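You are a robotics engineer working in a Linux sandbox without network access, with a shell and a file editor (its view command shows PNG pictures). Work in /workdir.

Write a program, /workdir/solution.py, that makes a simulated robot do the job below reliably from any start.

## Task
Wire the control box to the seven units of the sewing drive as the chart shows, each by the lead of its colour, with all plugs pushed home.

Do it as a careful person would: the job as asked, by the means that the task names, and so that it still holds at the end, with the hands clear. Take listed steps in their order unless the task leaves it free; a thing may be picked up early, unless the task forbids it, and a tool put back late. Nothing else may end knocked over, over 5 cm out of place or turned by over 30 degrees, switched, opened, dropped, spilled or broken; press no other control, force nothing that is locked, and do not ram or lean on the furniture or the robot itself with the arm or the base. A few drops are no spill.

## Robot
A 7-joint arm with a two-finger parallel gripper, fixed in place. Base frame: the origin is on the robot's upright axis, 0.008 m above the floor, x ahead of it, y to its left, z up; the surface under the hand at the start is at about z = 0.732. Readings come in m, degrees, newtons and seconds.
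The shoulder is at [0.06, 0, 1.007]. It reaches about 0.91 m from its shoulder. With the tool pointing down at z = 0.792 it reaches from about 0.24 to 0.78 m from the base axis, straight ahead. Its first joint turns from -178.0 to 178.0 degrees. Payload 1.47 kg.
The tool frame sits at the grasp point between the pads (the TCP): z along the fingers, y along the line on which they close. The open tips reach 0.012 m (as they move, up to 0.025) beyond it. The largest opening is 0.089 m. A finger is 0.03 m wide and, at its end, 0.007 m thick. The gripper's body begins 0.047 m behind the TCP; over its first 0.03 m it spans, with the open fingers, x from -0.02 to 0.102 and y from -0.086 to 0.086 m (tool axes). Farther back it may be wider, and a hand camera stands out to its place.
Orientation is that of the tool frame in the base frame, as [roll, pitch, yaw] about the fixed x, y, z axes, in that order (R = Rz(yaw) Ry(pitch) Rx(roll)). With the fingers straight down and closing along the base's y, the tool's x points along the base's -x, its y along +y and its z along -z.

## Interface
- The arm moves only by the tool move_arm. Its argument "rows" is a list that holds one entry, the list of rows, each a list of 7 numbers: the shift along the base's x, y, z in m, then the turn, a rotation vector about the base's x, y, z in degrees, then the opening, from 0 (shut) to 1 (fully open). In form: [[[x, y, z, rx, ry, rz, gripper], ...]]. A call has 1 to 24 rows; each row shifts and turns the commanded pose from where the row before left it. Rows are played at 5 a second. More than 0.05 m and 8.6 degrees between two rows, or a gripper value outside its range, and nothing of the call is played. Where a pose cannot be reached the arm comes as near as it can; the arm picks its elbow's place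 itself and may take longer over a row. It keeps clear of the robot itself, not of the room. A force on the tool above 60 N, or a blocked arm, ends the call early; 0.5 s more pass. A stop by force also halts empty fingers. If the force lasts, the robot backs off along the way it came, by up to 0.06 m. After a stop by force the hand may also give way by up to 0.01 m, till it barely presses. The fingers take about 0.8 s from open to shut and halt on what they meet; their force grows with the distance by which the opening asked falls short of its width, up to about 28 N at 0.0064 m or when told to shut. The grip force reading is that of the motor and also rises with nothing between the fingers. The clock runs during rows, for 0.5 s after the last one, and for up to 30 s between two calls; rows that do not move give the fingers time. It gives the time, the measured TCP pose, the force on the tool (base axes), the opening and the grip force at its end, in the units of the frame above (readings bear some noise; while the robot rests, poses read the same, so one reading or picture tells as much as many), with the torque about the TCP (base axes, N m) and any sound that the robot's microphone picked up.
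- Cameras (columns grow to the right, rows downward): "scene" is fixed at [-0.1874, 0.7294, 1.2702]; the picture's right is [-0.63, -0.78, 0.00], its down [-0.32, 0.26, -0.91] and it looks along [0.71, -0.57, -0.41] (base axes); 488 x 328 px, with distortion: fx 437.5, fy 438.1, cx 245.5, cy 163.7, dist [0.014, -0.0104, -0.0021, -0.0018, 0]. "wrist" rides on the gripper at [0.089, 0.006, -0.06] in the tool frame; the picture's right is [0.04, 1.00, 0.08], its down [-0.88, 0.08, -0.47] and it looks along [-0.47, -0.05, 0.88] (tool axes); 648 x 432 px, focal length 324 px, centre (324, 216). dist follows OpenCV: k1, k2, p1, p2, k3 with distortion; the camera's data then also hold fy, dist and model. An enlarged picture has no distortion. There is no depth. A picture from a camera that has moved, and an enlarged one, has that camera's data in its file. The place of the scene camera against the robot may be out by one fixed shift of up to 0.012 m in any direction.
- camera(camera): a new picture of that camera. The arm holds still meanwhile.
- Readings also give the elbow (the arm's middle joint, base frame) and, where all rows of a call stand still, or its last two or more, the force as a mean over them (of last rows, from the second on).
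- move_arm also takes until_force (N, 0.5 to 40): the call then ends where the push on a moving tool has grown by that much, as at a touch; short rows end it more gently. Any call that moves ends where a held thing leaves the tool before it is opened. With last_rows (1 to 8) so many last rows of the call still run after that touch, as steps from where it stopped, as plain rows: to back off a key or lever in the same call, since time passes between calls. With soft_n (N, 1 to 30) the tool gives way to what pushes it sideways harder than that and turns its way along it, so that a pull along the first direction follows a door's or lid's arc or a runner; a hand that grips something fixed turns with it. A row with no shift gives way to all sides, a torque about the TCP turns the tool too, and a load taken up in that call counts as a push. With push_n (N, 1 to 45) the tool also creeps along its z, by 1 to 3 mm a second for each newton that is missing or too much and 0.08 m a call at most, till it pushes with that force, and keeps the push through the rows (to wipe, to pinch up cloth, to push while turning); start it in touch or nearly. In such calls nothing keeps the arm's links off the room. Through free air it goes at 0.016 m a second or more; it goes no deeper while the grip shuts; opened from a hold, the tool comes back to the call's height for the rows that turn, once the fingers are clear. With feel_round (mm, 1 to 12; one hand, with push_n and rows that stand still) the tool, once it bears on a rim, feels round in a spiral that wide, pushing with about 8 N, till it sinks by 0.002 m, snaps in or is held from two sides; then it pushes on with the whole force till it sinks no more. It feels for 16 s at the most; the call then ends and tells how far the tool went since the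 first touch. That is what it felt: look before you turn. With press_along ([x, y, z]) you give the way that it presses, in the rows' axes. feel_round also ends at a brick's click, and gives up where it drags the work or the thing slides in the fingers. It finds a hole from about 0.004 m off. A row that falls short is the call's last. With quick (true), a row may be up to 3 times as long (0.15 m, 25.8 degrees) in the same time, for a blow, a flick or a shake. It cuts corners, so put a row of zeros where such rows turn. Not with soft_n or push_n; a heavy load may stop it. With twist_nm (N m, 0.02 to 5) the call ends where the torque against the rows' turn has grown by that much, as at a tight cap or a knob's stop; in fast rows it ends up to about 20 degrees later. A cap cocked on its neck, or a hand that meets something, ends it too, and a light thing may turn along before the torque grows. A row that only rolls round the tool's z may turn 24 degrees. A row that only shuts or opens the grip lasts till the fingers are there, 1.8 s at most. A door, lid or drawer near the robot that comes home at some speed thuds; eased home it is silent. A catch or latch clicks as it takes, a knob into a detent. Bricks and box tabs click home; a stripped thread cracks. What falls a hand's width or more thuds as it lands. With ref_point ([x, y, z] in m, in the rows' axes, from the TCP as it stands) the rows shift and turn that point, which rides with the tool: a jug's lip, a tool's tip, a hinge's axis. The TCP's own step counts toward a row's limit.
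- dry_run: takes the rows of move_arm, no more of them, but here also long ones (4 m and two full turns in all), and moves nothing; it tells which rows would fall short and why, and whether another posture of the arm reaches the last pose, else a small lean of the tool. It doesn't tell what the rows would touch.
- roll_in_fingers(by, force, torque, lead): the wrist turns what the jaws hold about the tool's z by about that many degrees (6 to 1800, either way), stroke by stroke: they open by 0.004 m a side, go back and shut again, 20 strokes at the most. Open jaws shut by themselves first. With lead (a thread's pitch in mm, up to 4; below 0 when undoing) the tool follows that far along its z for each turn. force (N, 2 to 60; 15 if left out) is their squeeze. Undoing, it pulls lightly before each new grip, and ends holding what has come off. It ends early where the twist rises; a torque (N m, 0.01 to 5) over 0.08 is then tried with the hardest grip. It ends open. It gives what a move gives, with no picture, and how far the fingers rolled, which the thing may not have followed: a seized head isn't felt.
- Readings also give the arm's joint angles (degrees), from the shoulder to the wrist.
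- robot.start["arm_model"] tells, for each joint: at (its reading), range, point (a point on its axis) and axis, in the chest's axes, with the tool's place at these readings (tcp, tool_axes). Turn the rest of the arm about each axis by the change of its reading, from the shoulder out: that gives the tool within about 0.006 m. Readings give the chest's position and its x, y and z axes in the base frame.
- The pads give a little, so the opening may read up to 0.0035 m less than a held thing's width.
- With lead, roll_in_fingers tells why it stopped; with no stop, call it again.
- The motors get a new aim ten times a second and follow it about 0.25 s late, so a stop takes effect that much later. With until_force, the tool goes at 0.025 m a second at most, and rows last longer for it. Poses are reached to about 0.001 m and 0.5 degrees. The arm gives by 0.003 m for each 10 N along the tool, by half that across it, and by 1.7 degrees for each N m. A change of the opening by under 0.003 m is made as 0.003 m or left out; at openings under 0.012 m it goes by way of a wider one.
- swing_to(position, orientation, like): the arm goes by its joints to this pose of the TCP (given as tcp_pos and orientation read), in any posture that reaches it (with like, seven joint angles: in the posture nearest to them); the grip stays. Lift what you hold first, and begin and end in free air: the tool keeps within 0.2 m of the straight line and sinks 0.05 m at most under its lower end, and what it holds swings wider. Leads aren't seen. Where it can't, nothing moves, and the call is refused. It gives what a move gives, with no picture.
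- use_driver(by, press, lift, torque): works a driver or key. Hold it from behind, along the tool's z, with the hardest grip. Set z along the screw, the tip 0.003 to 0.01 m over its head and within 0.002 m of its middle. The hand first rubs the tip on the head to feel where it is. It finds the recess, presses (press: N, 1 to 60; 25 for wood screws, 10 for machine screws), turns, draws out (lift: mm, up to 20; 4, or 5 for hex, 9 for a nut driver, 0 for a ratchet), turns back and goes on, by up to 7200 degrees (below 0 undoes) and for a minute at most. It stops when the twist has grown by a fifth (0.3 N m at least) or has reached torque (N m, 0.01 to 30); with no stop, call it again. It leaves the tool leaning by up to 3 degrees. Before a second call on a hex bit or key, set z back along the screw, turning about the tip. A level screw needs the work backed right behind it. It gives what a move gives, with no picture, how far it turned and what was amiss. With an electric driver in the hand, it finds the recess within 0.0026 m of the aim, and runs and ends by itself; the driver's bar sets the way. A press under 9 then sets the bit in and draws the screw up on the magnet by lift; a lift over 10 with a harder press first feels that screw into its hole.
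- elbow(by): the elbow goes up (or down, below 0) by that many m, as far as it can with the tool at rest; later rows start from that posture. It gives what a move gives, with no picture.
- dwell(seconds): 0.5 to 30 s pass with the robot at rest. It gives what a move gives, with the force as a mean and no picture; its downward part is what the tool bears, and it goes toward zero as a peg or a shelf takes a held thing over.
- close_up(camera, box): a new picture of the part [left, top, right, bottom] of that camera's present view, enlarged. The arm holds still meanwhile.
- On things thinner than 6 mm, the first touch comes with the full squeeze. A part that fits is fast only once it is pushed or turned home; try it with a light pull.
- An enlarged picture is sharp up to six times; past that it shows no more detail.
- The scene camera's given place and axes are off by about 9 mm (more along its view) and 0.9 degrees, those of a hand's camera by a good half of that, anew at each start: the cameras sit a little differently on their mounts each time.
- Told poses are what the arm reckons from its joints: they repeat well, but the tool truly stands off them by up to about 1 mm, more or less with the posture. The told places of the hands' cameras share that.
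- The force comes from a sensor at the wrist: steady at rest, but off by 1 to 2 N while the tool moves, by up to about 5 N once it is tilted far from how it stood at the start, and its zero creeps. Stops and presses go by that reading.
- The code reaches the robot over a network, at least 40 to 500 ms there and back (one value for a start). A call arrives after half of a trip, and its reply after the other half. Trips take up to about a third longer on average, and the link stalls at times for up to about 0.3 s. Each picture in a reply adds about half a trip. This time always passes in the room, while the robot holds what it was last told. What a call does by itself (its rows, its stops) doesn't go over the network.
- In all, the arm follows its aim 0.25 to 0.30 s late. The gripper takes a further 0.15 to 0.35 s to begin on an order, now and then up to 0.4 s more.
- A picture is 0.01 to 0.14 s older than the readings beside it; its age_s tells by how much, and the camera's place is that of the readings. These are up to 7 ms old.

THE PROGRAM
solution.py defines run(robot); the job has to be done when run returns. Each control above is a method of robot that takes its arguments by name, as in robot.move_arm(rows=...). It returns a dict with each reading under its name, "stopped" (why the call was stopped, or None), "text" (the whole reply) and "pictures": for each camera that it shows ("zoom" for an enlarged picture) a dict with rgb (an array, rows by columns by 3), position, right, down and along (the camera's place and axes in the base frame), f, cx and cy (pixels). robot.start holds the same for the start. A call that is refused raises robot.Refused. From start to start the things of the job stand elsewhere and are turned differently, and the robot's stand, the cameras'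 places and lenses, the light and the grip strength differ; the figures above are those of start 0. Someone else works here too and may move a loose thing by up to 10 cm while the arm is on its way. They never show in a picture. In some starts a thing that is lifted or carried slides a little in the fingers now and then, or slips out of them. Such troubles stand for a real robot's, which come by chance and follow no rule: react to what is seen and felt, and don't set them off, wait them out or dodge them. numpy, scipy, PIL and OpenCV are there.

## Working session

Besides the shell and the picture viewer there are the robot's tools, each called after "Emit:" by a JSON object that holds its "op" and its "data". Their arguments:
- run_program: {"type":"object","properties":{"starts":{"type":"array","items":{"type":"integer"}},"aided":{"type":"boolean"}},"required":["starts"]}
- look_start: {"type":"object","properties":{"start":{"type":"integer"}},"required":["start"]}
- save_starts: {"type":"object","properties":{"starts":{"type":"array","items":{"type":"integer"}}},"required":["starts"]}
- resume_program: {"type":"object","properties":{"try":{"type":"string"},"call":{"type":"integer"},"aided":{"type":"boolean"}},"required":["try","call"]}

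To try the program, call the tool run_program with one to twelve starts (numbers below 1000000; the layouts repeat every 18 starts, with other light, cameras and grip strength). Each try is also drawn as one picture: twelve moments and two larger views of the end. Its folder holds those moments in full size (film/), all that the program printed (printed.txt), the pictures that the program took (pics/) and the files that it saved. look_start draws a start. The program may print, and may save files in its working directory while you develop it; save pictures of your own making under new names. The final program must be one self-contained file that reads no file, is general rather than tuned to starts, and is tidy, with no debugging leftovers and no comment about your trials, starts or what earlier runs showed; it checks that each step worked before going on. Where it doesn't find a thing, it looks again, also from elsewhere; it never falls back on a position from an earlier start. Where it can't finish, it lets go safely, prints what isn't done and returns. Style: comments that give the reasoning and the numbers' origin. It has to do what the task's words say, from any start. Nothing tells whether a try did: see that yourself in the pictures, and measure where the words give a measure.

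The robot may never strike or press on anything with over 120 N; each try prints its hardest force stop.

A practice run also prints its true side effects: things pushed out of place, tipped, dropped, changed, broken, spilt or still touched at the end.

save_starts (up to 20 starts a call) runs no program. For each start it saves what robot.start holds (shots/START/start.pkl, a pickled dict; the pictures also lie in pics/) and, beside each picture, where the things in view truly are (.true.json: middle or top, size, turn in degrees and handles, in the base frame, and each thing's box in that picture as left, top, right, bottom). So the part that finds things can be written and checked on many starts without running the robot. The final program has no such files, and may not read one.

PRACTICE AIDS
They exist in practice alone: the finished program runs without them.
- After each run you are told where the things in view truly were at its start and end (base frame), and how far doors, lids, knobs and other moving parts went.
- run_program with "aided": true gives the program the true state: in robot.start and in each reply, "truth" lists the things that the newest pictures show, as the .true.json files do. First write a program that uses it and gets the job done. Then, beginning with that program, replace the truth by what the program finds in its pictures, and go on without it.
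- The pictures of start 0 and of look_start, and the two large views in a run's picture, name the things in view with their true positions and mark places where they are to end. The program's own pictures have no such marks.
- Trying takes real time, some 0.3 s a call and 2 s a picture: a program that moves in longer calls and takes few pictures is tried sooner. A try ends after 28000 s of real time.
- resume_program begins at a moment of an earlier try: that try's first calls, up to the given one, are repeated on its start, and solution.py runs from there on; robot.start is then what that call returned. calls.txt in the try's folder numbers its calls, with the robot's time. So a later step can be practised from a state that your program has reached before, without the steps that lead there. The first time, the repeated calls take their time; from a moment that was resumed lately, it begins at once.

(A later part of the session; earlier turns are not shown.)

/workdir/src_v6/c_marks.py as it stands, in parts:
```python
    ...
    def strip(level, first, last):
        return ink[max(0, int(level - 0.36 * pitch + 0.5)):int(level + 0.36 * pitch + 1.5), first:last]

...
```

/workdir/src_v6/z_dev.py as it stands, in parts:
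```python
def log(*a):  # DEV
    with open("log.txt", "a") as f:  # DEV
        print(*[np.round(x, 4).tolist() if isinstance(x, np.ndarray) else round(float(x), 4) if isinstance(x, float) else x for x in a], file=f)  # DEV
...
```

View /workdir/v/m.png

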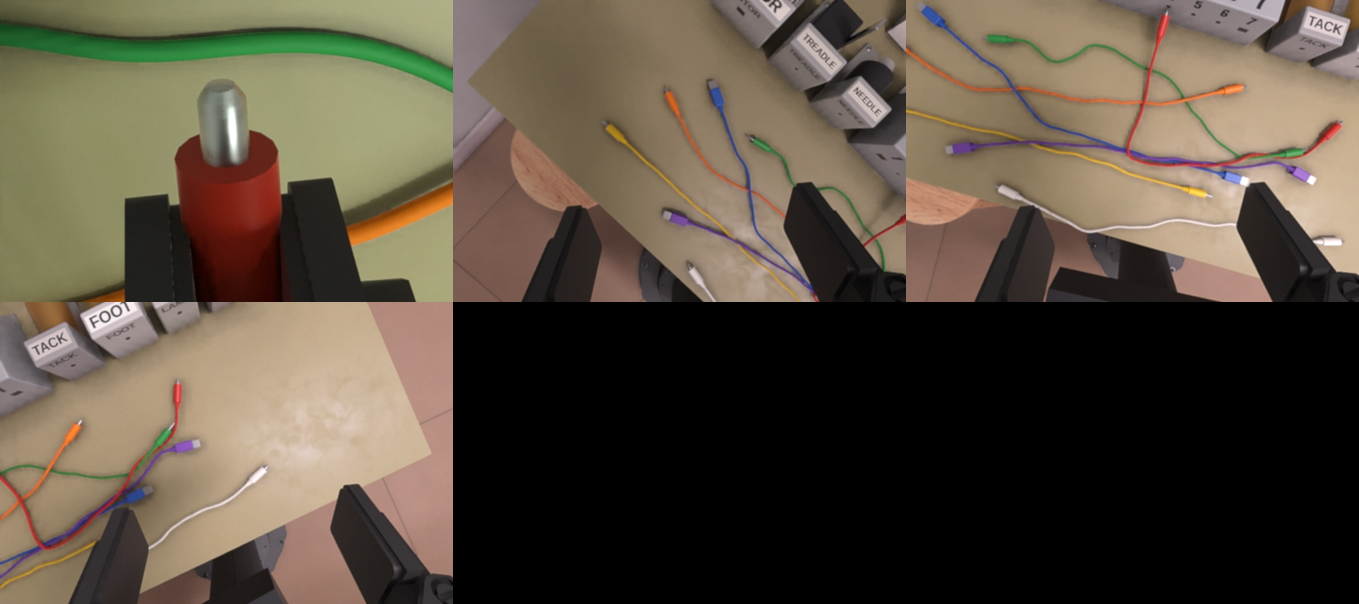

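```bash
cd /workdir && for s in 54 55 58 59 60 61 62 63 64 65 66 69; do echo -n "$s: "; grep -E "^seated" runs/037_start$s/log.txt | tail -16 | python3 -c "
import sys,re
d={}
for l in sys.stdin:
    m=re.match(r'(seated\w*) (.*?) (\[.*)',l); f=eval(m.group(3)); d[m.group(2)]=(m.group(1),max(f))
print(len(d),' '.join('%s%.2f/%.1f'%('!' if v[0]!='seated' else '',*v[1]) for v in d.values()))
"; done; cat src/f_hold.py src/f_grasp.py
```

```text
54: 14 0.80/0.0 0.75/-0.5 0.97/1.0 0.99/1.0 0.97/0.0 0.90/-0.5 0.86/-0.5 0.88/-0.5 0.94/-0.0 0.97/-0.5 1.12/0.5 1.09/0.5 0.94/-1.0 0.92/-0.5
55: 14 0.98/1.5 0.97/1.5 0.97/1.0 0.98/0.5 0.96/0.5 0.94/0.0 0.79/-1.0 0.85/-1.0 0.89/-1.0 0.94/0.0 1.16/0.5 1.17/0.5 0.81/-0.0 0.93/-0.0
58: 14 0.78/0.5 0.72/1.5 0.97/1.5 0.79/-0.5 0.84/1.0 0.77/-0.0 0.93/0.5 0.93/-0.5 0.96/-0.5 1.10/0.5 1.09/-0.0 0.92/-0.5 0.91/-1.0 0.94/0.5
59: 14 0.89/-1.0 0.80/0.5 0.78/2.0 0.97/1.5 0.85/-0.0 0.86/0.5 0.84/-0.5 0.88/-0.0 0.91/-0.5 0.94/-0.5 1.11/0.5 1.10/0.0 0.89/-2.0 0.94/0.5
60: 14 0.84/-0.5 0.78/0.5 0.76/0.0 0.97/1.0 0.94/-0.5 0.85/-0.5 0.76/-0.5 0.80/-0.5 0.91/-0.5 0.94/-1.0 1.14/0.5 1.10/-1.0 0.77/-0.5 0.98/0.5
61: 14 0.91/-0.5 0.90/2.0 0.79/0.5 0.98/1.5 0.88/1.0 0.90/-0.5 0.75/0.0 0.93/-0.5 0.78/0.0 0.95/-0.0 1.10/1.0 1.06/0.5 0.89/-1.5 0.99/1.5
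62: 14 0.91/-1.5 0.90/1.0 0.93/1.5 0.98/1.5 0.94/0.0 0.87/0.5 0.89/0.0 0.96/0.5 0.97/0.0 0.95/0.0 1.14/1.0 1.10/0.5 0.93/-1.0 0.98/0.5
63: 14 0.86/1.0 0.88/2.4 0.76/1.5 0.98/2.0 0.76/0.5 0.89/0.5 0.79/1.0 0.82/1.5 0.93/1.0 0.93/0.5 1.15/1.4 1.14/1.0 0.79/-0.0 0.99/1.5
64: 14 0.91/-1.0 0.80/-0.5 0.96/0.0 0.99/1.5 0.96/0.5 0.93/-0.5 0.87/-1.0 0.95/0.0 0.91/-0.5 0.93/-0.5 1.16/0.5 1.11/-0.0 0.88/-1.5 0.95/0.5
65: 14 0.91/-0.0 0.91/2.0 0.78/2.0 0.99/1.0 0.95/0.5 0.92/0.0 0.80/0.0 0.90/0.0 0.91/0.5 0.94/0.0 1.14/1.5 1.06/1.0 0.86/0.5 0.99/1.5
66: 14 0.96/-1.0 0.97/1.0 0.83/0.5 0.99/1.0 0.95/0.0 0.88/-0.0 0.92/0.0 0.96/0.0 0.97/0.0 0.96/0.0 1.11/0.5 1.02/-0.5 0.95/-1.0 1.00/0.5
69: 14 0.92/2.0 0.92/1.5 0.93/1.5 0.97/1.0 0.94/0.5 0.88/-0.5 0.83/-1.5 0.91/-0.5 0.95/0.0 0.94/-0.0 1.16/0.5 1.12/0.5 0.88/-1.0 0.93/-0.5


class Hold:
    """How a plug sits between the fingers: its shoulder in the tool frame, and the hand's lean when the plug is level."""

    def __init__(self, plug, shoulder, pitch, roll=0.0):
        self.plug, self.shoulder, self.pitch, self.roll = plug, shoulder, pitch, roll

    @classmethod
    def from_bench(cls, plug, grasp, place):
        """After a grasp with the TCP at this place. The fingers push the plug into their middle."""
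        shoulder = np.array([*plug.shoulder[:2], grasp.bench.origin[2] + plug.height / 2]) - place
        closing = grasp.axes[:, 1]
        return cls(plug, grasp.axes.T @ (shoulder - plug.across * (shoulder @ closing) / (plug.across @ closing)), grasp.pitch)

    @classmethod
    def by_corner(cls, plug, behind, below, pitch, roll):
        """With the front corner of the finger tips that far behind the shoulder and below the plug's axis."""
        return cls(plug, CORNER + turn((0, -1, 0), pitch) @ (behind, 0, -below), pitch, roll)

    @property
    def ahead(self):
        return turn((0, -1, 0), self.pitch)[:, 0]

    @property
    def overhang(self):
        """How far the shoulder is ahead of the fingers."""
        return (self.shoulder - CORNER) @ self.ahead

    def seat(self, arm, bench, socket, spare=0.012):
        """The hand's place and roll with the plug home, or None if that is out of reach. A round plug may be rolled."""
        for more in (0,) if self.plug.kind == "flat" else range(0, 31, 5):
            roll = self.roll + more * socket.outward
            axes = hand_axes(bench.facing, leaning(self.pitch, roll))
            if arm.spare_reach(socket.place - axes @ self.shoulder, axes) > spare:
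                return socket.place - axes @ self.shoulder, roll
        return None

    def front_edges(self):
        """The edges of the pin and the shoulder that the camera sees, as short strokes: along, aside, up."""
        length, width, height, tip_width, tip_height = self.plug.size * np.array(PINS[self.plug.kind])

        def arc(along, diameter, reach, count):
            angles = np.radians(np.linspace(-reach, reach, count))
            return np.stack([along + 0 * angles, diameter / 2 * np.sin(angles), diameter / 2 * np.cos(angles)], 1)

        if self.plug.kind == "flat":
            top, creases = height / 2, ((0, height), (length - NOSE, height), (length, tip_height), (length, -tip_height))
            lines = [np.linspace((along, -0.4 * tip_width, up / 2), (along, 0.4 * tip_width, up / 2), 8) for along, up in creases]
        else:
            top, lines = 0.0, [arc(0, self.plug.width, 145, 24), arc(0, width, 80, 8), arc(length, tip_width, 180, 15)]
        lines += [np.linspace((0.002, aside, top), (length - NOSE, aside, top), 6) for aside in (-width / 2, width / 2)]
        return np.concatenate([np.stack([line[:-1], line[1:]], 1) for line in lines])

    def measure(self, view, place, axes):
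        """Fit those edges to a picture, as the plug may have lain aslant or slid. Returns whether they fit."""
        picture = cv2.GaussianBlur(np.log(view.rgb + np.float32(30)), (0, 0), 0.8)
        shoulder, across, edges = place + axes @ self.shoulder, axes[:, 1], self.front_edges()
        ray = unit(shoulder - view.place)
        slides = np.stack([np.cross(across, ray), across, ray])

        def scores(poses):
            pitch = np.radians(poses[:, 3:])
            ahead = np.cos(pitch) * axes[:, 0] + np.sin(pitch) * axes[:, 2]
            frames = turn((1, 0, 0), -self.roll) @ np.stack([ahead, across + 0 * ahead, np.cross(across, ahead)], 1)
            points = (shoulder + poses[:, :3] @ slides)[:, None, None] + edges @ frames[:, None]
            strokes = view.pixel(points) - 0.5
            normals = (strokes[:, :, 1] - strokes[:, :, 0])[..., ::-1] * (1, -1)
            normals *= 1.5 / np.linalg.norm(normals, axis=-1, keepdims=True)
            one, other = (cv2.remap(picture, (strokes.mean(2) + way * normals).astype(np.float32), None, cv2.INTER_LINEAR) for way in (-1, 1))
            contrast = np.linalg.norm(one - other, axis=-1)
            # The lower rim of an end face that is seen edge on would count the upper one twice. Small tilts are likelier than large.
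            facing = np.einsum("pek,pk->pe", view.place - points[:, :, 0], ahead) / np.linalg.norm(view.place - shoulder)
            contrast[(edges[:, :, 2].max(1) < -1e-4) & (facing < 0.09)] = 0.1
            return (contrast / (contrast + 0.15)).mean(1) - 0.002 * np.maximum(0, np.abs(poses[:, 3] - self.pitch) - 4)

        def best_near(pose, steps, counts):
            poses = pose + np.stack(np.meshgrid(*(np.arange(-n, n + 1) * step for step, n in zip(steps, counts))), -1).reshape(-1, 4)
            return poses[scores(poses).argmax()]

        fits = []
        for farther in (-0.002, 0.001):
            pose = best_near(np.array([0, 0, farther, self.pitch]), (2e-4, 2.5e-4, 0, 2), (30, 3, 0, 13))
            for size in (1, 1, 0.5):
                pose = best_near(pose, size * np.array([8e-5, 8e-5, 1e-3, 1]), (2, 2, 2, 3))
            fits.append(pose)
        merits = scores(np.array(fits))
        pose = fits[merits.argmax()]
        log("held", self.plug.colour, pose[:3] * 1e3, pose[3] - self.pitch, float(merits.max()))  # DEV
        # The distance is too uncertain to use. Of all the slides that look alike, one along the plug is likeliest.
        self.shoulder, self.pitch = self.shoulder + self.ahead * pose[0] / (axes @ self.ahead @ slides[0]), pose[3]
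        return merits.max() > 0.5   # edges that are all in place give 0.55 to 0.8


TIP = 0.0249      # how far the finger tips reach beyond the TCP at narrow openings
CORNER = np.array([0.015, 0.0, TIP])   # their corner on the camera's side
LEAST_PITCH = 7   # while plugging in, the camera is over the housing: this lifts it clear of the lamp's neck
CORD = 0.0045     # a cord's thickness
SLACK = 0.42      # how far apart a lead's ends may be taken: its cord is about 0.47 long


def hand_outline(opening):
    """Points on the outside of the fingers, their knuckles and the gripper's body up to the wrist, in the tool frame."""
    half = opening / 2
    # Half the size along x and y, and the height over the tips.
    profile = np.array([(0.015, half + 0.007, 0), (0.015, half + 0.014, 0.012), (0.015, half + 0.014, 0.048), (0.008, 0.046, 0.06),
                        (0.008, 0.06, 0.067), (0.008, 0.06, 0.072), (0.028, 0.042, 0.072), (0.028, 0.042, 0.15), (0.05, 0.05, 0.2), (0.05, 0.05, 0.3)])
    x, y, height = np.concatenate([np.linspace(a, b, 8) for a, b in zip(profile, profile[1:])]).T
    return np.concatenate([np.stack([i * x, j * y, TIP - height], 1) for i in (-1, -0.33, 0.33, 1) for j in (-1, -0.33, 0.33, 1)])


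class Grasp:
    """The hand with its fingers down on the bench, on either side of a point on the axis of a plug or a cord."""

    def __init__(self, bench, point, side, width, pitch=0.0, roll=0.0):
        self.bench, self.point, self.side, self.width, self.pitch, self.roll = bench, point, side, width, pitch, roll
        self.lean = leaning(pitch, roll)
        self.axes = hand_axes(side, self.lean)
        self.way_in = turn(heading(side), roll) @ -UP
        self.opening, self.closing = width + 0.007, 0.0
        self.place = self.place_at(self.opening)

    def place_at(self, opening):
        """Where the TCP is when the lowest corner of the fingers, open that far, meets the bench."""
        rise = 0.015 * abs(self.axes[2, 0]) + (opening / 2 + 0.007) * abs(self.axes[2, 1])
        tips = self.point + self.way_in * (self.bench.origin[2] + rise - self.point[2]) / self.way_in[2]
        return tips - TIP * self.axes[:, 2]

    def possible(self, arm):
        """Whether the arm gets there, with the hand clear of the housings (0.081 high) and of the lamp and the chart behind them."""
        if abs(wrap(self.side - bearing(self.place))) > 168:
            return False
        if min(arm.spare_reach(self.place - self.way_in * lift, self.axes) for lift in (0, 0.04)) < 0.005:
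            return False
        left, out, up = self.bench.locate(self.place + hand_outline(self.opening) @ self.axes.T).T
        # A plug in its socket stands out 0.045 with its sleeve.
        if any(np.any((np.abs(left - plugged) < 0.007) & (out < 0.048) & (up < 0.052)) for plugged in self.bench.plugged):
            return False
        return out[up < 0.083].min() > 0.002 and out[up < 0.2].min() > -0.05 and out.min() > -0.15

    def clutter(self, layout, colour):
        """The square millimetres of leads that the fingers would come down on, or sweep up as they close. Plugs count fourfold."""
        slope = np.radians(max(self.pitch, 1.0))
        heel = -0.015 * np.cos(slope)
        along = np.arange(heel - 0.002 - 0.005 * np.tan(slope), heel + min(0.032, 0.007 / np.tan(slope)), 0.001)
        aside = np.arange(0.0, self.opening / 2 + 0.0085, 0.001)
        aside = np.concatenate([aside, -aside[1:]])
        cells = layout.cells(self.point + along[:, None, None] * heading(self.side) + aside[:, None] * heading(self.side + 90))
        own = (layout.maps[colour][cells] > 0.5) & (np.abs(aside) > self.width / 2 + 0.004)
        other = sum(layer[cells] for name, layer in layout.maps.items() if name != colour) > 0.5
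        bodies = sum(layer[cells] for name, layer in layout.bodies.items() if name != colour) > 0
        return int(np.sum(own + np.maximum(other, 4 * bodies) * (np.abs(aside) > self.width / 2)))


def body_grasp(bench, plug, point, side, pitch, roll):
    """A grasp on a plug's body. Told to shut, fingers that slip off would ride over it and wedge it hard against the bench."""
    grasp = Grasp(bench, point, side, plug.width, pitch, roll)
    grasp.closing = min(plug.width, plug.laid_flat().width) - 0.0025
    return grasp


def plug_grasp(bench, plug, pitch, roll=0.0):
    """The grip for plugging in: the fingers end 5.5 mm behind the plug's shoulder, so that they stay off the face."""
    return body_grasp(bench, plug, plug.shoulder - plug.ahead * (0.0055 + 0.015 * np.cos(np.radians(pitch))), plug.pointing, pitch, roll)


def pitch_for(arm, bench, socket):
    """The least pitch of a grip on the bench with which the arm reaches the socket. None if there is none."""
    plug = Plug(socket.colour, socket.kind, bench.size).at(bench.at(0, 0.2, 0.006), 0.0)
    for pitch in range(LEAST_PITCH, 38, 3):
        grasp = plug_grasp(bench, plug, pitch)
        if Hold.from_bench(plug, grasp, grasp.place).seat(arm, bench, socket, 0.016):
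            return pitch
    return None


def attitudes(pitches, most_roll):
    """Pairs of pitch and roll, the most upright first. Roll costs more, as it leaves a shallower grip."""
    return sorted(((pitch, roll) for pitch in pitches for roll in range(-most_roll, most_roll + 1, 4)), key=lambda a: abs(a[0]) + 2 * abs(a[1]))
```

```bash
cd /workdir && cat src/b_arm.py src/z_dev.py; grep -n "class Socket" -A22 src/*.py | cut -d- -f3- ; grep -n "class Plug" -A50 src/e_leads.py | cut -d- -f2-
```

```text
FULL_OPENING = 0.0888


class Caught(Exception):
    """A move through what should be free air met something. Its arguments are the pose at which it began."""


class Arm:
    """Moves the tool to absolute poses and takes pictures with the hand's camera.

    A pose is a place, the bearing of the camera's side of the hand, and a lean (see hand_axes).
    The wrist's last joint reads about the place's bearing less that side, so keeping the two
    within half a turn of each other keeps the joint in its range.
    """

    def __init__(self, robot):
        self.robot, self.reading = robot, robot.start
        self.aim, self.aim_axes = self.place, self.axes
        self.rests, self.tare, self.heard = 3, np.zeros(3), ""
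        self.opening, self.engaged = FULL_OPENING, False
        self.side = bearing(self.axes[:, 0]) % 360.0 - (360.0 if self.reading["joint angles"][6] > 0 else 0.0)
        self.lean = UPRIGHT
        self.fix = np.zeros(6)
        self.first_view = View(robot.start["pictures"]["wrist"])
        self.told_mount = self.axes.T @ (self.first_view.told_place - self.place), self.axes.T @ self.first_view.told_axes
        model = robot.start["arm_model"]
        _, shoulder, _, elbow, wrist = np.array(model["point"][:5])
        self.shoulder = shoulder + robot.start["chest position"]
        self.span = np.linalg.norm(elbow - shoulder) + np.linalg.norm(wrist - elbow)
        hand = np.array(model["tool_axes"]) @ (model["tcp"] - wrist)
        self.hand_aside, self.hand_length = np.hypot(*hand[:2]), hand[2]

    @property
    def place(self):
        return np.array(self.reading["tcp_pos"], float)

    @property
    def axes(self):
        return Rotation.from_euler("xyz", self.reading["orientation"], degrees=True).as_matrix()

    @property
    def force(self):
        return np.array(self.reading.get("mean force", self.reading["contact_force"]), float) - self.tare

    @property
    def width(self):
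        return self.reading["grip_width"]

    @property
    def mount(self):
        """The camera's place and axes in the tool frame."""
        place, axes = self.told_mount
        return place + axes @ self.fix[:3], axes @ Rotation.from_rotvec(self.fix[3:]).as_matrix()

    def spare_reach(self, place, axes):
        """How far the arm is from fully stretched at this pose. The wrist's crank can point at the shoulder."""
        x, y, z = axes.T @ (place - self.shoulder)
        return self.span - np.hypot(np.hypot(x, y) - self.hand_aside, z - self.hand_length)

    def within_reach(self, place, axes, spare=0.005):
        """The place, drawn toward the base as far as need be."""
        while self.spare_reach(place, axes) < spare:
            place = place - heading(bearing(place)) * 0.005
        return place

    def play(self, rows, **options):
        grip = min(1.0, self.opening / FULL_OPENING)
        self.reading = self.robot.move_arm(rows=[[[*map(float, row), grip] for row in rows]], **options)
        self.heard += str(self.reading.get("heard") or "")
        trace("mv", self.reading, options)  # DEV
        return self.reading

    def move(self, place, side=None, lean=None, opening=None, step=0.04, **options):
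        """Go there in a straight line. Returns whether it got there without being stopped."""
        place = np.array(place, float)
        side = self.side if side is None else bearing(place) + wrap(side - bearing(place))
        lean = self.lean if lean is None else np.array(lean, float)
        self.opening = self.opening if opening is None else opening
        swing = abs(side - self.side) + np.linalg.norm(lean - self.lean)
        count = int(max(1, np.ceil(np.linalg.norm(place - self.aim) / step), np.ceil(swing / 7.0)))
        poses = np.linspace([*self.aim, self.side, *self.lean], [*place, side, *lean], count + 1)[1:]
        before, force, free = (self.aim, self.side, self.lean), self.force, not (options or self.engaged)
        for first in range(0, count, 22):
            part = poses[first:first + 22]
            start, rows = np.array([*self.aim, self.side, *self.lean]), []
            for pose in part:
                swing = Rotation.from_matrix(hand_axes(pose[3], pose[4:]) @ self.aim_axes.T).as_rotvec(degrees=True)
                swing *= 8.5 / max(8.5, np.linalg.norm(swing))   # the most that a row may turn
                rows.append([*(pose[:3] - self.aim), *swing])
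                self.aim, self.aim_axes, self.side, self.lean = pose[:3], turn(swing, 1.0) @ self.aim_axes, pose[3], pose[4:]
            self.play(rows + [[0] * 6], **options)
            short = self.reading["stopped"] or any("out of reach" in key for key in self.reading)
            if short:
                self.note_stop(start, part[-1])
            # Tilting the hand changes the force reading by 5 N at most.
            if free and (min(np.linalg.norm(self.force - force), np.linalg.norm(self.force)) > 6 or "force" in str(short)):
                raise Caught(*before)
            if short:
                return False
        if np.linalg.norm(self.force) < 2.0 and not self.engaged:
            # At rest in free air the tool stands at its aim but for a scatter of half a millimetre.
            self.rests = min(self.rests + 1, 5) if np.linalg.norm(self.place - self.aim) < 0.003 else 1
            self.aim = self.aim + (self.place - self.aim) / self.rests
            error = Rotation.from_matrix(self.axes @ self.aim_axes.T).as_rotvec()
            self.aim_axes = Rotation.from_rotvec(error / self.rests).as_matrix() @ self.aim_axes
        return True

    def note_stop(self, start, end):
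        """After a stop the robot's aim lies on the line of the rows, as far along as the tool got."""
        line = end - start
        share = np.clip((self.place - start[:3]) @ line[:3] / max(line[:3] @ line[:3], 1e-9), 0.0, 1.0)
        pose = start + share * line
        self.aim, self.side, self.lean, self.rests = pose[:3], pose[3], pose[4:], 0
        if np.abs(line[3:]).max() > 0.5 or np.linalg.norm(self.aim - self.place) > 0.005:
            self.note_pose()

    def note_pose(self):
        """Take the tool's pose as the aim, after a move that the robot has cut short or steered by itself."""
        self.aim, self.aim_axes, self.rests = self.place, self.axes, 0
        self.side += wrap(bearing((self.axes @ hand_axes(0, self.lean).T)[:, 0]) - self.side)
        self.lean = Rotation.from_matrix(turn(UP, -self.side) @ self.axes @ hand_axes(0)).as_rotvec(degrees=True)

    def shift(self, by, **options):
        return self.move(self.aim + by, **options)

    def grip(self, opening):
        self.opening = opening
        self.play([[0] * 6] * 2)

    def zero_force(self):
        self.tare = self.tare + self.force

    def ease(self):
        """Give way till the hand bears on nothing. Arm and grip yield about 0.4 mm for each newton."""
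        for _ in range(4):
            if np.linalg.norm(self.force) < 2.0:
                break
            self.play([[*(self.force * 0.00033), 0, 0, 0], [0] * 6])
        self.aim, self.rests = self.place, 0

    def relax(self):
        """Bring the elbow back over the shoulder. It wanders sideways in long moves, toward the joints' limits."""
        joints, round_base = self.reading["joint angles"], bearing(self.aim)
        if abs(joints[2]) > 30 or abs(joints[4]) > 60:
            try:
                self.reading = self.robot.swing_to(
                    position=self.aim.tolist(), orientation=Rotation.from_matrix(self.aim_axes).as_euler("xyz", degrees=True).tolist(),
                    like=[round_base, 0, 0, joints[3], 0, 60, round_base - self.side])
                trace("swing", self.reading)  # DEV
            except self.robot.Refused:
                self.reading = self.robot.elbow(by=0.2)
                trace("elbow", self.reading)  # DEV
            self.play([[0] * 6])

    def travel(self, place, side=None, lean=None, opening=None):
        """A long move through free air, with nothing in the hand."""
        for _ in range(2):
            arrived = self.move(place, side, lean, opening)
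            self.relax()
            self.zero_force()
            if arrived:
                break
        return arrived

    def aim_camera(self, target, distance, twist, pitch=None):
        """Look at a point from that distance, with the wrist turned by `twist` from the arm's own plane.

        With a pitch, the hand leans in that plane till the camera looks that far forward of straight down.
        A sideways lean would swing the elbow out, where the told poses are several times less exact.
        """
        offset, axes = self.mount
        sight = axes @ unit((0, -0.1, 1))   # a little over the picture's middle, away from the fingers
        level = hand_axes(twist) @ sight
        tilt = 0.0 if pitch is None else pitch - np.degrees(np.arctan2(level[0], -level[2]))
        place, lean = target, heading(-90 - twist) * tilt
        for _ in range(4):
            side = bearing(place) + twist
            place = target - hand_axes(side, lean) @ (offset + sight * distance)
        return self.travel(place, side, lean)

    def look(self, target=None, zoom=1.0):
        """A picture, whole or enlarged about a point."""
        if target is None:
            r = self.robot.camera(camera="wrist"); log("truth", [(t["name"][0], t["centre"], t["yaw"]) for t in r.get("truth", []) if t["name"] in ("blue plug", "purple plug")]); return View(r["pictures"]["wrist"], self.fix)  # DEV
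            return View(self.robot.camera(camera="wrist")["pictures"]["wrist"], self.fix)
        offset, axes = self.mount
        local = (self.axes @ axes).T @ (target - self.place - self.axes @ offset)
        whole = self.first_view
        size = np.round(whole.size / zoom / (3, 2)) * (3, 2)
        corner = np.clip(np.round(whole.centre + whole.f * local[:2] / local[2] - size / 2), 0, whole.size - size)
        box = [int(x) for x in (*corner, *(corner + size))]
        return View(self.robot.close_up(camera="wrist", box=box)["pictures"]["zoom"], self.fix)


def log(*a):  # DEV
    with open("log.txt", "a") as f:  # DEV
        print(*[np.round(x, 4).tolist() if isinstance(x, np.ndarray) else round(float(x), 4) if isinstance(x, float) else x for x in a], file=f)  # DEV
def trace(tag, r, options=""):  # DEV
    skip = ('stopped', 'text', 'time', 'tcp_pos', 'orientation', 'contact_force', 'moment', 'grip_width', 'finger_force', 'joint angles', 'elbow', 'chest position', 'chest axes', 'truth', 'pictures', 'arm_model', "joints allow a turn about the tool's z of", 'mean force')  # DEV
    log("   ", tag, r['time'], r['tcp_pos'], r['orientation'], 'F', r['contact_force'], 'M', r['moment'], 'w', r['grip_width'], [round(a) for a in r['joint angles']], options or "", (r['stopped'] or '')[:50], {k: v for k, v in r.items() if k not in skip and not k.startswith('stopped')} or "")  # DEV
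def dump(name, x):  # DEV
    import pickle, types  # DEV
    def conv(o):  # DEV
        if isinstance(o, (list, tuple)): return [conv(a) for a in o]  # DEV
        if isinstance(o, dict): return {k: conv(a) for k, a in o.items()}  # DEV
        if hasattr(o, "__dict__"): return {"__c": type(o).__name__, **{k: conv(a) for k, a in o.__dict__.items() if k not in ("arm", "robot")}}  # DEV
        return o  # DEV
    x = conv(x)  # DEV
    pickle.dump(x, open(name + ".pkl", "wb"))  # DEV
src/d_survey.py:6:class Socket:
    def __init__(self, name, place, colour, kind, outward):
        self.name, self.place, self.colour, self.kind = name, place, colour, kind
        self.outward = outward   # 1 to the left of the arm's shoulder, -1 to its right
        self.mate, self.filled, self.half_in = None, False, None
        self.misses = self.waits = 0   # attempts that failed, in all and since any socket was last filled
        # How often its plug was found not home, on its narrow side, and with a cord under the fingers.
        self.doubts = self.turns = self.stumbles = 0


class Bench:
    """The row of sockets. Bench coordinates run from port 4: to the left, out from the faces, up from the top."""

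    def __init__(self, ports, others=()):
        ends = others if len(others) > 1 else ports
        self.left = unit((ends[0] - ends[-1]) * (1, 1, 0))
        self.inward = np.cross(self.left, UP)
        self.facing = bearing(self.inward)
        # Housings and plugs vary in size together. Their measures are given for ports 34.4 mm apart.
        self.size = float(np.clip(np.linalg.norm(ports[0] - ports[-1]) / (6 * 0.0344), 0.93, 1.07))
        self.socket_height = 0.0435 * self.size
        self.origin = ports.mean(0) - UP * self.socket_height
        self.basis = np.stack([self.left, -self.inward, UP])
10:class Plug:
    """A plug that lies loose: the middle of its body, and the bearing that its pin points to.

    A twist in the cord can hold a flat plug rolled on to a corner or on to its narrow side.
    """

    def __init__(self, colour, kind, size, roll=0):
        self.colour, self.kind, self.size, self.roll = colour, kind, size, roll
        self.length, self.width, self.height = size * np.abs(turn((1, 0, 0), roll)) @ BODIES[kind]
        self.pin = size * PINS[kind][0]

    def at(self, middle, pointing, score=0.0):
        plug = Plug(self.colour, self.kind, self.size, self.roll)
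        plug.middle, plug.pointing, plug.score = middle, pointing, score
        plug.ahead, plug.across = heading(pointing), heading(pointing + 90)
        plug.shoulder = middle + plug.ahead * 0.014 * self.size
        return plug

    def laid_flat(self):
        return Plug(self.colour, self.kind, self.size).at(self.middle, self.pointing, self.score)


class Palette:
    """What the colours look like in this room."""

    def __init__(self, bench, views):
        self.hues, self.grey = dict(HUES), 0.0
        tints = [self.tint(view, bench)[0] for view in views]
        face = bench.at(np.linspace(-0.1, 0.1, 30)[None], 0, np.array([[0.015], [0.025]]))
        samples = np.concatenate([view.sample(face, np.dstack([t.real, t.imag]))[view.shows(face, 2)] for view, t in zip(views, tints)])
        self.grey = complex(*np.median(samples, 0))
        vivid = np.concatenate([t[(np.abs(t) > 0.55) & self.tint(view, bench)[2]] for view, t in zip(views, tints)])
        hues = np.degrees(np.angle(vivid))
        for _ in range(4):
            nearest = self.nearest(hues)
            for k, (name, hue) in enumerate(self.hues.items()):
                if np.sum(nearest == k) > 50:
                    self.hues[name] = hue + float(np.median(wrap(hues[nearest == k] - hue)))

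    def nearest(self, hues):
        table = np.abs(wrap(np.arange(360.0)[:, None] - list(self.hues.values()))).argmin(1)
        return table[np.round(hues).astype(int) % 360]

    @staticmethod
    def tint(view, bench):
        """Saturation and hue as one complex number, the picture divided by the bench's colour, and where the bench is."""
        pixels = np.stack(np.meshgrid(*(np.arange(n) + 0.5 for n in view.size)), -1)
        left, out, _ = np.moveaxis(bench.locate(view.on_plane(pixels, bench.origin)), -1, 0)
        rgb = cv2.GaussianBlur(view.rgb.astype(np.float32), (0, 0), 0.7) + 1.0
        top = (out > 0) & (out < bench.depth) & (np.abs(left) < 0.6) & (view.ray(pixels)[..., 2] < 0)
        usual = np.percentile(rgb[top].max(1), 70) if top.any() else 255.0
```

```bash
cd /workdir; grep -n "PINS =\|BODIES =\|NOSE =" -A1 src/*.py; cat > st.py <<'E'
import glob,re,sys,numpy as np
K=dict(blue='flat',purple='flat',green='jack',yellow='jack',red='barrel',white='barrel',orange='barrel')
rows=[]
for f in sorted(glob.glob('runs/0[23][2457]_start*/log.txt')):
    cur=None
    for l in open(f):
        if l.startswith('held'): cur=dict(f=f.split('/')[1],c=l.split()[1],held=l.strip(),p=[],res=None); rows.append(cur)
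        elif l.startswith('profile') and cur is not None and cur['res'] is None:
            cur['p'].append([(float(a),float(b),bool(s)) for a,b,s in re.findall(r'(-?[\d.]+):(-?\d+)\([^)]*\)(S?)',l)])
        elif cur is not None and cur['res'] is None and (l.startswith('RESULT') or l.startswith('REAR') or l.startswith('=====')): cur['res']=l.strip()[:60]
        elif cur is not None and l.startswith('RESULT') and cur['res'].startswith('REAR'): cur['res']='R+'+l.split()[-1]
for k in ('barrel','jack','flat'):
    r=[x for x in rows if K[x['c']]==k and x['p']]
    g=np.array([x['p'][0][-1][0] for x in r])
    print(k,len(r),np.histogram(g,np.arange(4,18.1,1))[0])
    for x in sorted(r,key=lambda x:-x['p'][0][-1][0])[:12]:
        print('  ',x['f'],x['held'],[ (p[-1][0],p[-1][1]) for p in x['p']][:7],x['res'][-12:] if x['res'] else None)
E
python3 st.py
```

```text
src/e_leads.py:4:BODIES = {"flat": (0.0255, 0.0142, 0.0115), "jack": (0.028, 0.0114, 0.0114), "barrel": (0.028, 0.0114, 0.0114)}
src/e_leads.py-5-# The pin: length, width and height, then the width and height of its tip, to which it tapers over the length NOSE.
src/e_leads.py:6:PINS = {"flat": (0.0126, 0.0114, 0.0072, 0.0103, 0.003), "jack": (0.0131, 0.0033, 0.0033, 0.002, 0.002), "barrel": (0.0087, 0.0052, 0.0052, 0.0031, 0.0031)}
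src/e_leads.py:7:NOSE = 0.0021
src/e_leads.py-8-
barrel 307 [13 93 78 82 32  4  1  2  2  0  0  0  0  0]
   037_start59 held red [-1.24, -0.08, -5.0] -1.0 0.653 [(12.1, 5.0), (-1.2, 12.0), (-2.3, 15.0)] R+False
   025_start35 held red [-2.8, -0.41, -3.0] -1.0 0.7053 [(12.0, 5.0), (-0.2, 14.0), (11.8, 6.0), (-0.4, 14.0), (9.4, 5.0), (-1.1, 5.0), (2.6, 12.0)] t 4 red True
   022_start5 held red [-1.48, 0.25, -4.5] -1.5 0.6725 [(11.6, 6.0), (-1.1, 7.0), (2.8, 22.0)] t 4 red True
   034_start37 held orange [-1.84, 0.12, -4.0] -8.0 0.7225 [(11.3, 5.0), (-0.4, 15.0), (11.0, 5.0), (-0.3, 13.0), (9.5, 5.0), (-1.6, 4.0), (2.4, 18.0)]  orange True
   037_start59 held white [-2.0, 0.42, -2.5] -3.0 0.5809 [(10.3, 6.0), (-2.1, 6.0), (-3.2, 16.0)] R+True
   034_start41 held red [-1.04, -0.04, -3.0] 1.5 0.7134 [(9.5, 5.0), (-1.4, 7.0), (1.2, 25.0)] t 4 red True
   025_start22 held orange [-0.44, 0.08, -3.0] -3.5 0.7081 [(9.2, 5.0), (-1.9, 8.0), (0.2, 21.0)]  orange True
   022_start11 held orange [-0.96, 0.13, -1.5] -3.0 0.7394 [(9.0, 6.0), (-1.2, 7.0), (1.9, 17.0)]  orange True
   022_start14 held orange [-0.28, 0.13, 0.0] 0.0 0.6864 [(9.0, 5.0), (-1.4, 14.0), (9.7, 6.0), (-1.1, 10.0), (0.5, 29.0)]  orange True
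   022_start14 held red [-0.12, 0.29, -0.5] -0.5 0.6941 [(8.9, 5.0), (-1.2, 10.0), (0.7, 25.0)] t 4 red True
   022_start14 held white [-0.04, 0.04, 0.0] -0.5 0.6364 [(8.8, 5.0), (-1.9, 12.0), (0.8, 24.0)] 5 white True
   022_start16 held orange [-0.8, -0.29, 0.5] -0.5 0.7415 [(8.8, 5.0), (-1.3, 10.0), (0.5, 23.0)]  orange True
jack 193 [  0   0   0   0  27 114  43   7   0   0   2   0   0   0]
   025_start35 held yellow [-0.08, 0.17, -2.5] 1.5 0.6812 [(14.9, 5.0), (-0.7, 14.0), (14.7, 6.0), (-0.4, 15.0), (8.1, 1.0), (0.9, 11.0)]  yellow True
   037_start60 held yellow [-2.64, 0.38, -2.0] 4.0 0.598 [(14.0, 6.0), (-0.3, 15.0), (14.1, 7.0), (-0.1, 14.0), (9.9, 5.0), (-1.7, 2.0), (0.8, 13.0)]  yellow True
   022_start16 held green [-0.36, -0.04, -0.5] -1.0 0.7523 [(11.2, 5.0), (-2.9, 5.0), (2.0, 27.0)] 2 green True
   022_start16 held yellow [-0.84, -0.37, -0.5] -1.0 0.7622 [(11.2, 6.0), (-1.3, 6.0), (3.0, 35.0)] R+True
   022_start3 held yellow [-0.32, -0.17, -0.5] -2.5 0.7198 [(11.1, 5.0), (-1.0, 9.0), (0.7, 29.0)]  yellow True
   022_start3 held yellow [-0.88, -0.29, 0.5] 0.0 0.6949 [(11.1, 4.0), (-1.0, 10.0), (0.1, 32.0)]  yellow True
   022_start16 held green [0.4, -0.08, 0.5] -0.5 0.7607 [(11.0, 5.0), (-2.8, 6.0), (0.4, 27.0)] 2 green True
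   022_start3 held yellow [-0.84, -0.17, 0.5] -1.0 0.6755 [(11.0, 6.0), (-1.1, 9.0), (9.8, 9.0)] ort 3 yellow
   034_start42 held yellow [-0.72, -0.04, 1.0] 0.0 0.615 [(11.0, 4.0), (-0.9, 7.0), (0.3, 28.0)]  yellow True
   022_start16 held yellow [-0.08, 0.25, 0.5] 6.5 0.7228 [(10.8, 5.0), (-2.7, 6.0), (7.3, 6.0)] ort 3 yellow
   034_start36 held green [-0.4, 0.33, -1.0] -4.0 0.7397 [(10.7, 6.0), (-2.7, 7.0), (0.9, 26.0)] 2 green True
   034_start36 held yellow [-0.92, 0.29, 0.5] 0.0 0.7623 [(10.7, 6.0), (-2.9, 6.0), (0.7, 25.0)]  yellow True
flat 219 [  0   0   0  10  82 102  18   4   0   2   1   0   0   0]
   022_start5 held blue [-1.12, 0.5, -4.0] 18.0 0.7264 [(14.7, 7.0), (-0.0, 15.0), (14.9, 5.0), (-0.0, 14.0), (14.4, 7.0), (0.1, 15.0), (14.9, 5.0)]  1 blue True
   022_start15 held purple [-1.2, -1.15, -1.5] 24.5 0.5871 [(13.4, 4.0), (-0.2, 13.0), (13.4, 7.0), (-0.2, 16.0), (9.6, 6.0), (-1.3, 6.0), (2.3, 35.0)] R+True
   034_start42 held purple [-0.72, -0.21, -1.0] 21.0 0.6061 [(13.0, 5.0), (-0.5, 15.0), (13.1, 5.0), (-0.0, 14.0), (10.9, 7.0), (-0.2, 14.0), (12.7, 6.0)] R+False
   022_start16 held purple [0.6, -0.17, 0.5] 0.5 0.7042 [(11.3, 5.0), (-1.1, 8.0), (1.4, 21.0)]  purple True
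   022_start14 held purple [0.04, 0.25, 0.5] -0.5 0.708 [(11.2, 6.0), (-1.3, 5.0), (0.8, 29.0)]  purple True
   022_start3 held purple [-0.52, 0.17, 0.5] -0.5 0.7151 [(11.2, 5.0), (-1.0, 6.0), (1.0, 24.0)]  purple True
   024_start15 held blue [-0.16, -0.33, -0.5] 12.5 0.6872 [(11.1, 6.0), (-0.3, 13.0), (11.0, 5.0), (-2.0, 11.0), (1.3, 32.0)]  1 blue True
   034_start42 held purple [0.64, 0.04, 0.0] 1.0 0.591 [(10.9, 5.0), (-2.5, 4.0), (1.2, 19.0)]  purple True
   022_start3 held purple [-0.28, -0.41, -0.5] -2.5 0.7509 [(10.8, 5.0), (-2.9, 5.0), (1.2, 20.0)]  purple True
   027_start14 held purple [0.36, 0.42, 0.5] -0.5 0.7084 [(10.7, 5.0), (-3.0, 4.0), (0.7, 21.0)]  purple True
   022_start14 held purple [0.28, 0.08, 0.0] 0.0 0.6875 [(10.6, 7.0), (-2.0, 3.0), (1.1, 23.0)]  purple True
   034_start42 held blue [-0.64, -0.54, -0.5] 1.0 0.6705 [(10.6, 6.0), (-0.9, 6.0), (1.0, 19.0)]  1 blue True
```

```bash
cd /workdir && cat dev.py | head -70; cat resume_body.py resume_tail.py; ls t2*.py t3*.py 2>/dev/null; grep -l "plug in.* -\?33" runs/0[23]*/log.txt
```

```text
import glob,pickle,sys,time
for _f in sorted(glob.glob('/workdir/src/*.py')): exec(compile(open(_f).read(),_f,'exec'))
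from PIL import Image
np.set_printoptions(precision=4,suppress=True,linewidth=170)
def log(*a): print(*[np.round(x,4).tolist() if isinstance(x,np.ndarray) else round(float(x),4) if isinstance(x,float) else x for x in a])
def dump(*a): pass
def undump(path):
    def conv(o):
        if isinstance(o,list): return [conv(a) for a in o]
        if isinstance(o,dict):
            d={k:conv(a) for k,a in o.items() if k!='__c'}
            if '__c' in o:
                x=object.__new__(globals()[o['__c']]);x.__dict__.update(d);return x
            return d
        return o
    return conv(pickle.load(open(path,'rb')))
def grid(ims,cols,out='v/m.png',scale=1):
    ims=[np.clip(i,0,255).astype(np.uint8) for i in ims];ims=[np.dstack([i]*3) if i.ndim==2 else i for i in ims]
    if scale!=1: ims=[cv2.resize(i,None,fx=scale,fy=scale,interpolation=cv2.INTER_AREA if scale<1 else cv2.INTER_CUBIC) for i in ims]
    h=max(i.shape[0] for i in ims)+2;w=max(i.shape[1] for i in ims)+2
    W=np.zeros((h*((len(ims)+cols-1)//cols),w*cols,3),np.uint8)
    for k,i in enumerate(ims): W[k//cols*h:k//cols*h+i.shape[0],k%cols*w:k%cols*w+i.shape[1]]=i
    Image.fromarray(W).save('/workdir/'+out)
job.run()
def run(robot):
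    import pickle, glob, json
    RUN, T = open('/workdir/resume.txt').read().split()[:2]
    def conv(o):
        if isinstance(o,list): return [conv(a) for a in o]
        if isinstance(o,dict):
            d={k:conv(a) for k,a in o.items() if k!='__c'}
            if '__c' in o:
                x=object.__new__(globals()[o['__c']]);x.__dict__.update(d);return x
            return d
        return o
    f=min(glob.glob(f'/workdir/runs/{RUN}/stock*.pkl'),key=lambda f:abs(int(f[-10:-4])-float(T)))
    views,bench,pal,S=conv(pickle.load(open(f,'rb')))
    st=pickle.load(open(sorted(glob.glob('/workdir/shots/*/start.pkl'))[0],'rb'))
    now=dict(robot.move_arm(rows=[[[0]*6+[1]]]));now['pictures']=robot.camera(camera='wrist')['pictures'];now['arm_model']=st['arm_model']
    robot.start.update(now)
    job=Job(robot);arm=job.arm
    arm.side=bearing(arm.place)+wrap(arm.side-bearing(arm.place));arm.note_pose()
    v=views[0];arm.fix=np.concatenate([v.told_axes.T@(v.place-v.told_place),Rotation.from_matrix(v.told_axes.T@v.axes).as_rotvec()])
    job.bench,job.palette=bench,pal
    job.sockets=[Socket(n,p,c,k,np.sign((p-arm.shoulder)@bench.left)) for n,p,c,k,fl in S]
    for s,x in zip(job.sockets,S): s.filled=x[4]
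    for a,b in zip(job.sockets[::2],job.sockets[1::2]): a.mate,b.mate=b,a
    job.hand=Hand(arm,bench);job.prepare=lambda:None
    exec(open('/workdir/resume_body.py').read(),{**globals(),**locals()})
t2.py
t20.py
t21.py
t22.py
t23.py
t24.py
t25.py
t26.py
t3.py
t30.py
t31.py
t32.py
runs/020_start1/log.txt
runs/021_start1/log.txt
runs/025_start19/log.txt
runs/034_start37/log.txt
runs/037_start55/log.txt
```

```bash
cd /workdir && ./lg 037_start64 170 | grep -n "" | sed -n '28,150p' | grep -v "plan\|spread" | cut -c1-150
```

```text
29:take 7 -16 0.0 height 0.0007 width 0.0115 wanted 0.0118
30:plug in port 6 orange [0.0202, -0.0, 0.0278] 7 0.0
31:RESULT port 6 orange True
32:===== 335.0 port 4 red
33:close red [([0.2253, 0.0727, 0.006], 85, 0.94, 0)]
35:take 7 0 0.0 height 0.0012 width 0.0115 wanted 0.0118
36:plug in port 4 red [0.0207, -0.0, 0.0246] 7 0.0
37:RESULT port 4 red True
38:===== 398.6 the unit for port 4 red
39:close red [([-0.3115, 0.1771, 0.006], -121, 0.93, 0)]
41:take 7 0 0.0 height 0.0011 width 0.0115 wanted 0.0118
42:plug in the unit for port 4 red [0.0207, -0.0, 0.0255] 7 0.0
43:RESULT the unit for port 4 red True
44:===== 467.0 port 1 blue
45:close blue [([-0.0875, 0.0808, 0.006], -96, 1.0, 0)]
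47:take 17 0 0.0 height 0.001 width 0.0149 wanted 0.0147
48:plug in port 1 blue [0.0176, -0.0, 0.0311] 17 0.0
49:RESULT port 1 blue True
50:===== 535.8 the unit for port 1 blue
51:close blue [([0.4169, 0.1763, 0.006], 106, 0.96, 90)]
52:by body 0 0 0.0 [0.4759, 0.2499, 0.006] 20.0 0.1912
53:take 0 0 0.0 height 0.001 width 0.012 wanted 0.0119
54:close blue [([0.4535, 0.2335, 0.006], 111, 0.77, 90)]
55:by body 0 0 0.0 [0.4564, 0.2695, 0.006] 0.0 0.1901
56:take 0 0 0.0 height 0.0011 width 0.012 wanted 0.0119
57:close blue [([0.4389, 0.2636, 0.006], 113, 0.93, 90)]
58:take 0 24 0.0 height 0.0007 width 0.0072 wanted 0.009
59:rolled -53 0.0008 0.0072
60:close blue [([0.4375, 0.264, 0.006], 117, 0.95, 90)]
61:by body 0 0 0.0 [0.4814, 0.2399, 0.006] -20.0 0.1935
62:take 0 0 0.0 height 0.0012 width 0.012 wanted 0.0119
63:close blue [([0.4551, 0.2316, 0.006], 108, 0.93, 90)]
64:by body 0 0 0.0 [0.4564, 0.274, 0.006] -160.0 0.19
65:take 0 0 0.0 height 0.0014 width 0.012 wanted 0.0119
66:HELD FAST 0.012
67:close blue [([0.4489, 0.2401, 0.006], 60, 0.86, 90)]
68:take 0 -24 0.0 height 0.0005 width 0.0076 wanted 0.009
69:rolled 53 0.0019 0.0076
70:close blue [([0.4407, 0.2307, 0.006], 52, 0.9, 20)]
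71:===== 770.4 port 2 green
72:close green [([-0.1745, 0.2366, 0.006], -151, 0.92, 0)]
75:take 7 0 0.0 height 0.0126 width 0 wanted 0.0118
76:close green [([-0.1786, 0.2348, 0.006], -145, 0.92, 0)]
77:by body 13 13 0.0 [-0.1258, 0.2818, 0.006] 40.0 0.0193
78:take 0 0 0.0045 height 0.0048 width 0.0115 wanted 0.0118
79:close green [([-0.1287, 0.2829, 0.006], -150, 0.93, 0)]
81:take 7 0 0.0 height 0.0012 width 0.0115 wanted 0.0118
82:plug in port 2 green [0.0206, -0.0, 0.0247] 7 0.0
83:RESULT port 2 green True
84:===== 889.0 the unit for port 1 blue
85:close blue [([0.4405, 0.231, 0.006], 52, 0.86, 20)]
87:take 10 0 0.0 height 0.0012 width 0.0187 wanted 0.0147
88:close blue [([0.4401, 0.2308, 0.006], 53, 0.9, 20)]
89:by cord [0.3723, 0.2286, 0.0022] [-0.0326, 0.0504, 0.0] [0.4001, 0.2408, 0.006] -60.0 0.1757 0.003
90:take 0 0 0.0 height 0.0013 width 0.0032 wanted 0.0075
91:close blue [([0.3633, 0.2639, 0.006], 14, 0.84, 90)]
92:by body 23.0 3 0.008 [0.4233, 0.2634, 0.006] 160.0 0.1419
93:take 0 0 0.0 height 0.0012 width 0.0184 wanted 0.0119
94:close blue [([0.4264, 0.2807, 0.006], 134, 0.95, 90)]
95:take 0 24 0.0 height 0.0005 width 0.0072 wanted 0.009
96:rolled -53 -0.0007 0.0072
97:close blue [([0.4136, 0.303, 0.006], 129, 0.99, 90)]
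98:by cord [0.3855, 0.2684, 0.0022] [0.0326, -0.0504, 0.0] [0.4032, 0.2609, 0.006] 46.0342 0.183 0.0016
99:take 0 0 0.0 height 0.0013 width 0.0029 wanted 0.0075
100:close blue [([0.4466, 0.2214, 0.006], 127, 0.47, 0)]
102:take 10 0 0.0 height 0.0012 width 0.012 wanted 0.0147
103:close blue [([0.445, 0.2205, 0.006], 127, 1.0, 90)]
104:===== 1084.7 the unit for port 7 purple
105:close purple [([-0.2671, 0.1929, 0.006], -108, 1.0, 0)]
107:take 7 0 0.0 height 0.0013 width 0.0149 wanted 0.0147
108:plug in the unit for port 7 purple [0.0202, -0.0, 0.0246] 7 0.0
109:RESULT the unit for port 7 purple True
110:===== 1153.6 port 7 purple
111:close purple [([0.0053, 0.1857, 0.006], 90, 1.0, 0)]
113:take 7 0 0.0 height 0.0014 width 0.0149 wanted 0.0147
114:plug in port 7 purple [0.0207, 0.0, 0.0247] 7 0.0
115:RESULT port 7 purple True
116:===== 1217.8 the unit for port 1 blue
117:close blue [([0.4446, 0.2203, 0.006], 127, 1.0, 90)]
118:by cord [0.4166, 0.1862, 0.0022] [-0.0308, 0.0952, 0.0] [0.4087, 0.2421, 0.006] -60.0 0.1791 0.002
119:take 0 0 0.0 height 0.0013 width 0.0029 wanted 0.0075
120:close blue [([0.4268, 0.2766, 0.006], 69, 0.83, 90)]
121:take 0 -24 0.0 height 0.0008 width 0.0 wanted 0.009
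122:close blue [([0.4275, 0.2639, 0.006], 70, 1.0, 90)]
123:by body 0 0 0.0 [0.4674, 0.2658, 0.006] 20.0 0.1953
124:take 0 0 0.0 height 0.0013 width 0.012 wanted 0.0119
125:close blue [([0.4437, 0.2676, 0.006], 96, 0.96, 90)]
128:take 0 24 0.0 height 0.003 width 0.0 wanted 0.009
129:close blue [([0.4437, 0.2692, 0.006], 90, 0.99, 90)]
132:take 0 24 0.0 height 0.0032 width 0.0 wanted 0.009
133:close blue [([0.4408, 0.275, 0.006], 91, 0.99, 90)]
134:by body 0 0 0.0 [0.4844, 0.2389, 0.006] 0.0 0.1935
135:take 0 0 0.0 height 0.0014 width 0.012 wanted 0.0119
136:close blue [([0.4622, 0.2382, 0.006], 91, 0.92, 90)]
137:===== 1403.4 port 3 yellow
138:close yellow [([-0.1624, 0.2068, 0.006], -103, 0.95, 0)]
140:take 7 0 0.0 height 0.0013 width 0.0115 wanted 0.0118
141:plug in port 3 yellow [0.0205, -0.0, 0.0246] 7 0.0
142:RESULT port 3 yellow True
143:===== 1473.5 the unit for port 1 blue
144:close blue [([0.4613, 0.2379, 0.006], 92, 0.95, 90)]
147:take 0 24 0.0 height 0.0032 width 0.0 wanted 0.009
148:close blue [([0.4603, 0.239, 0.006], 86, 0.95, 90)]
```

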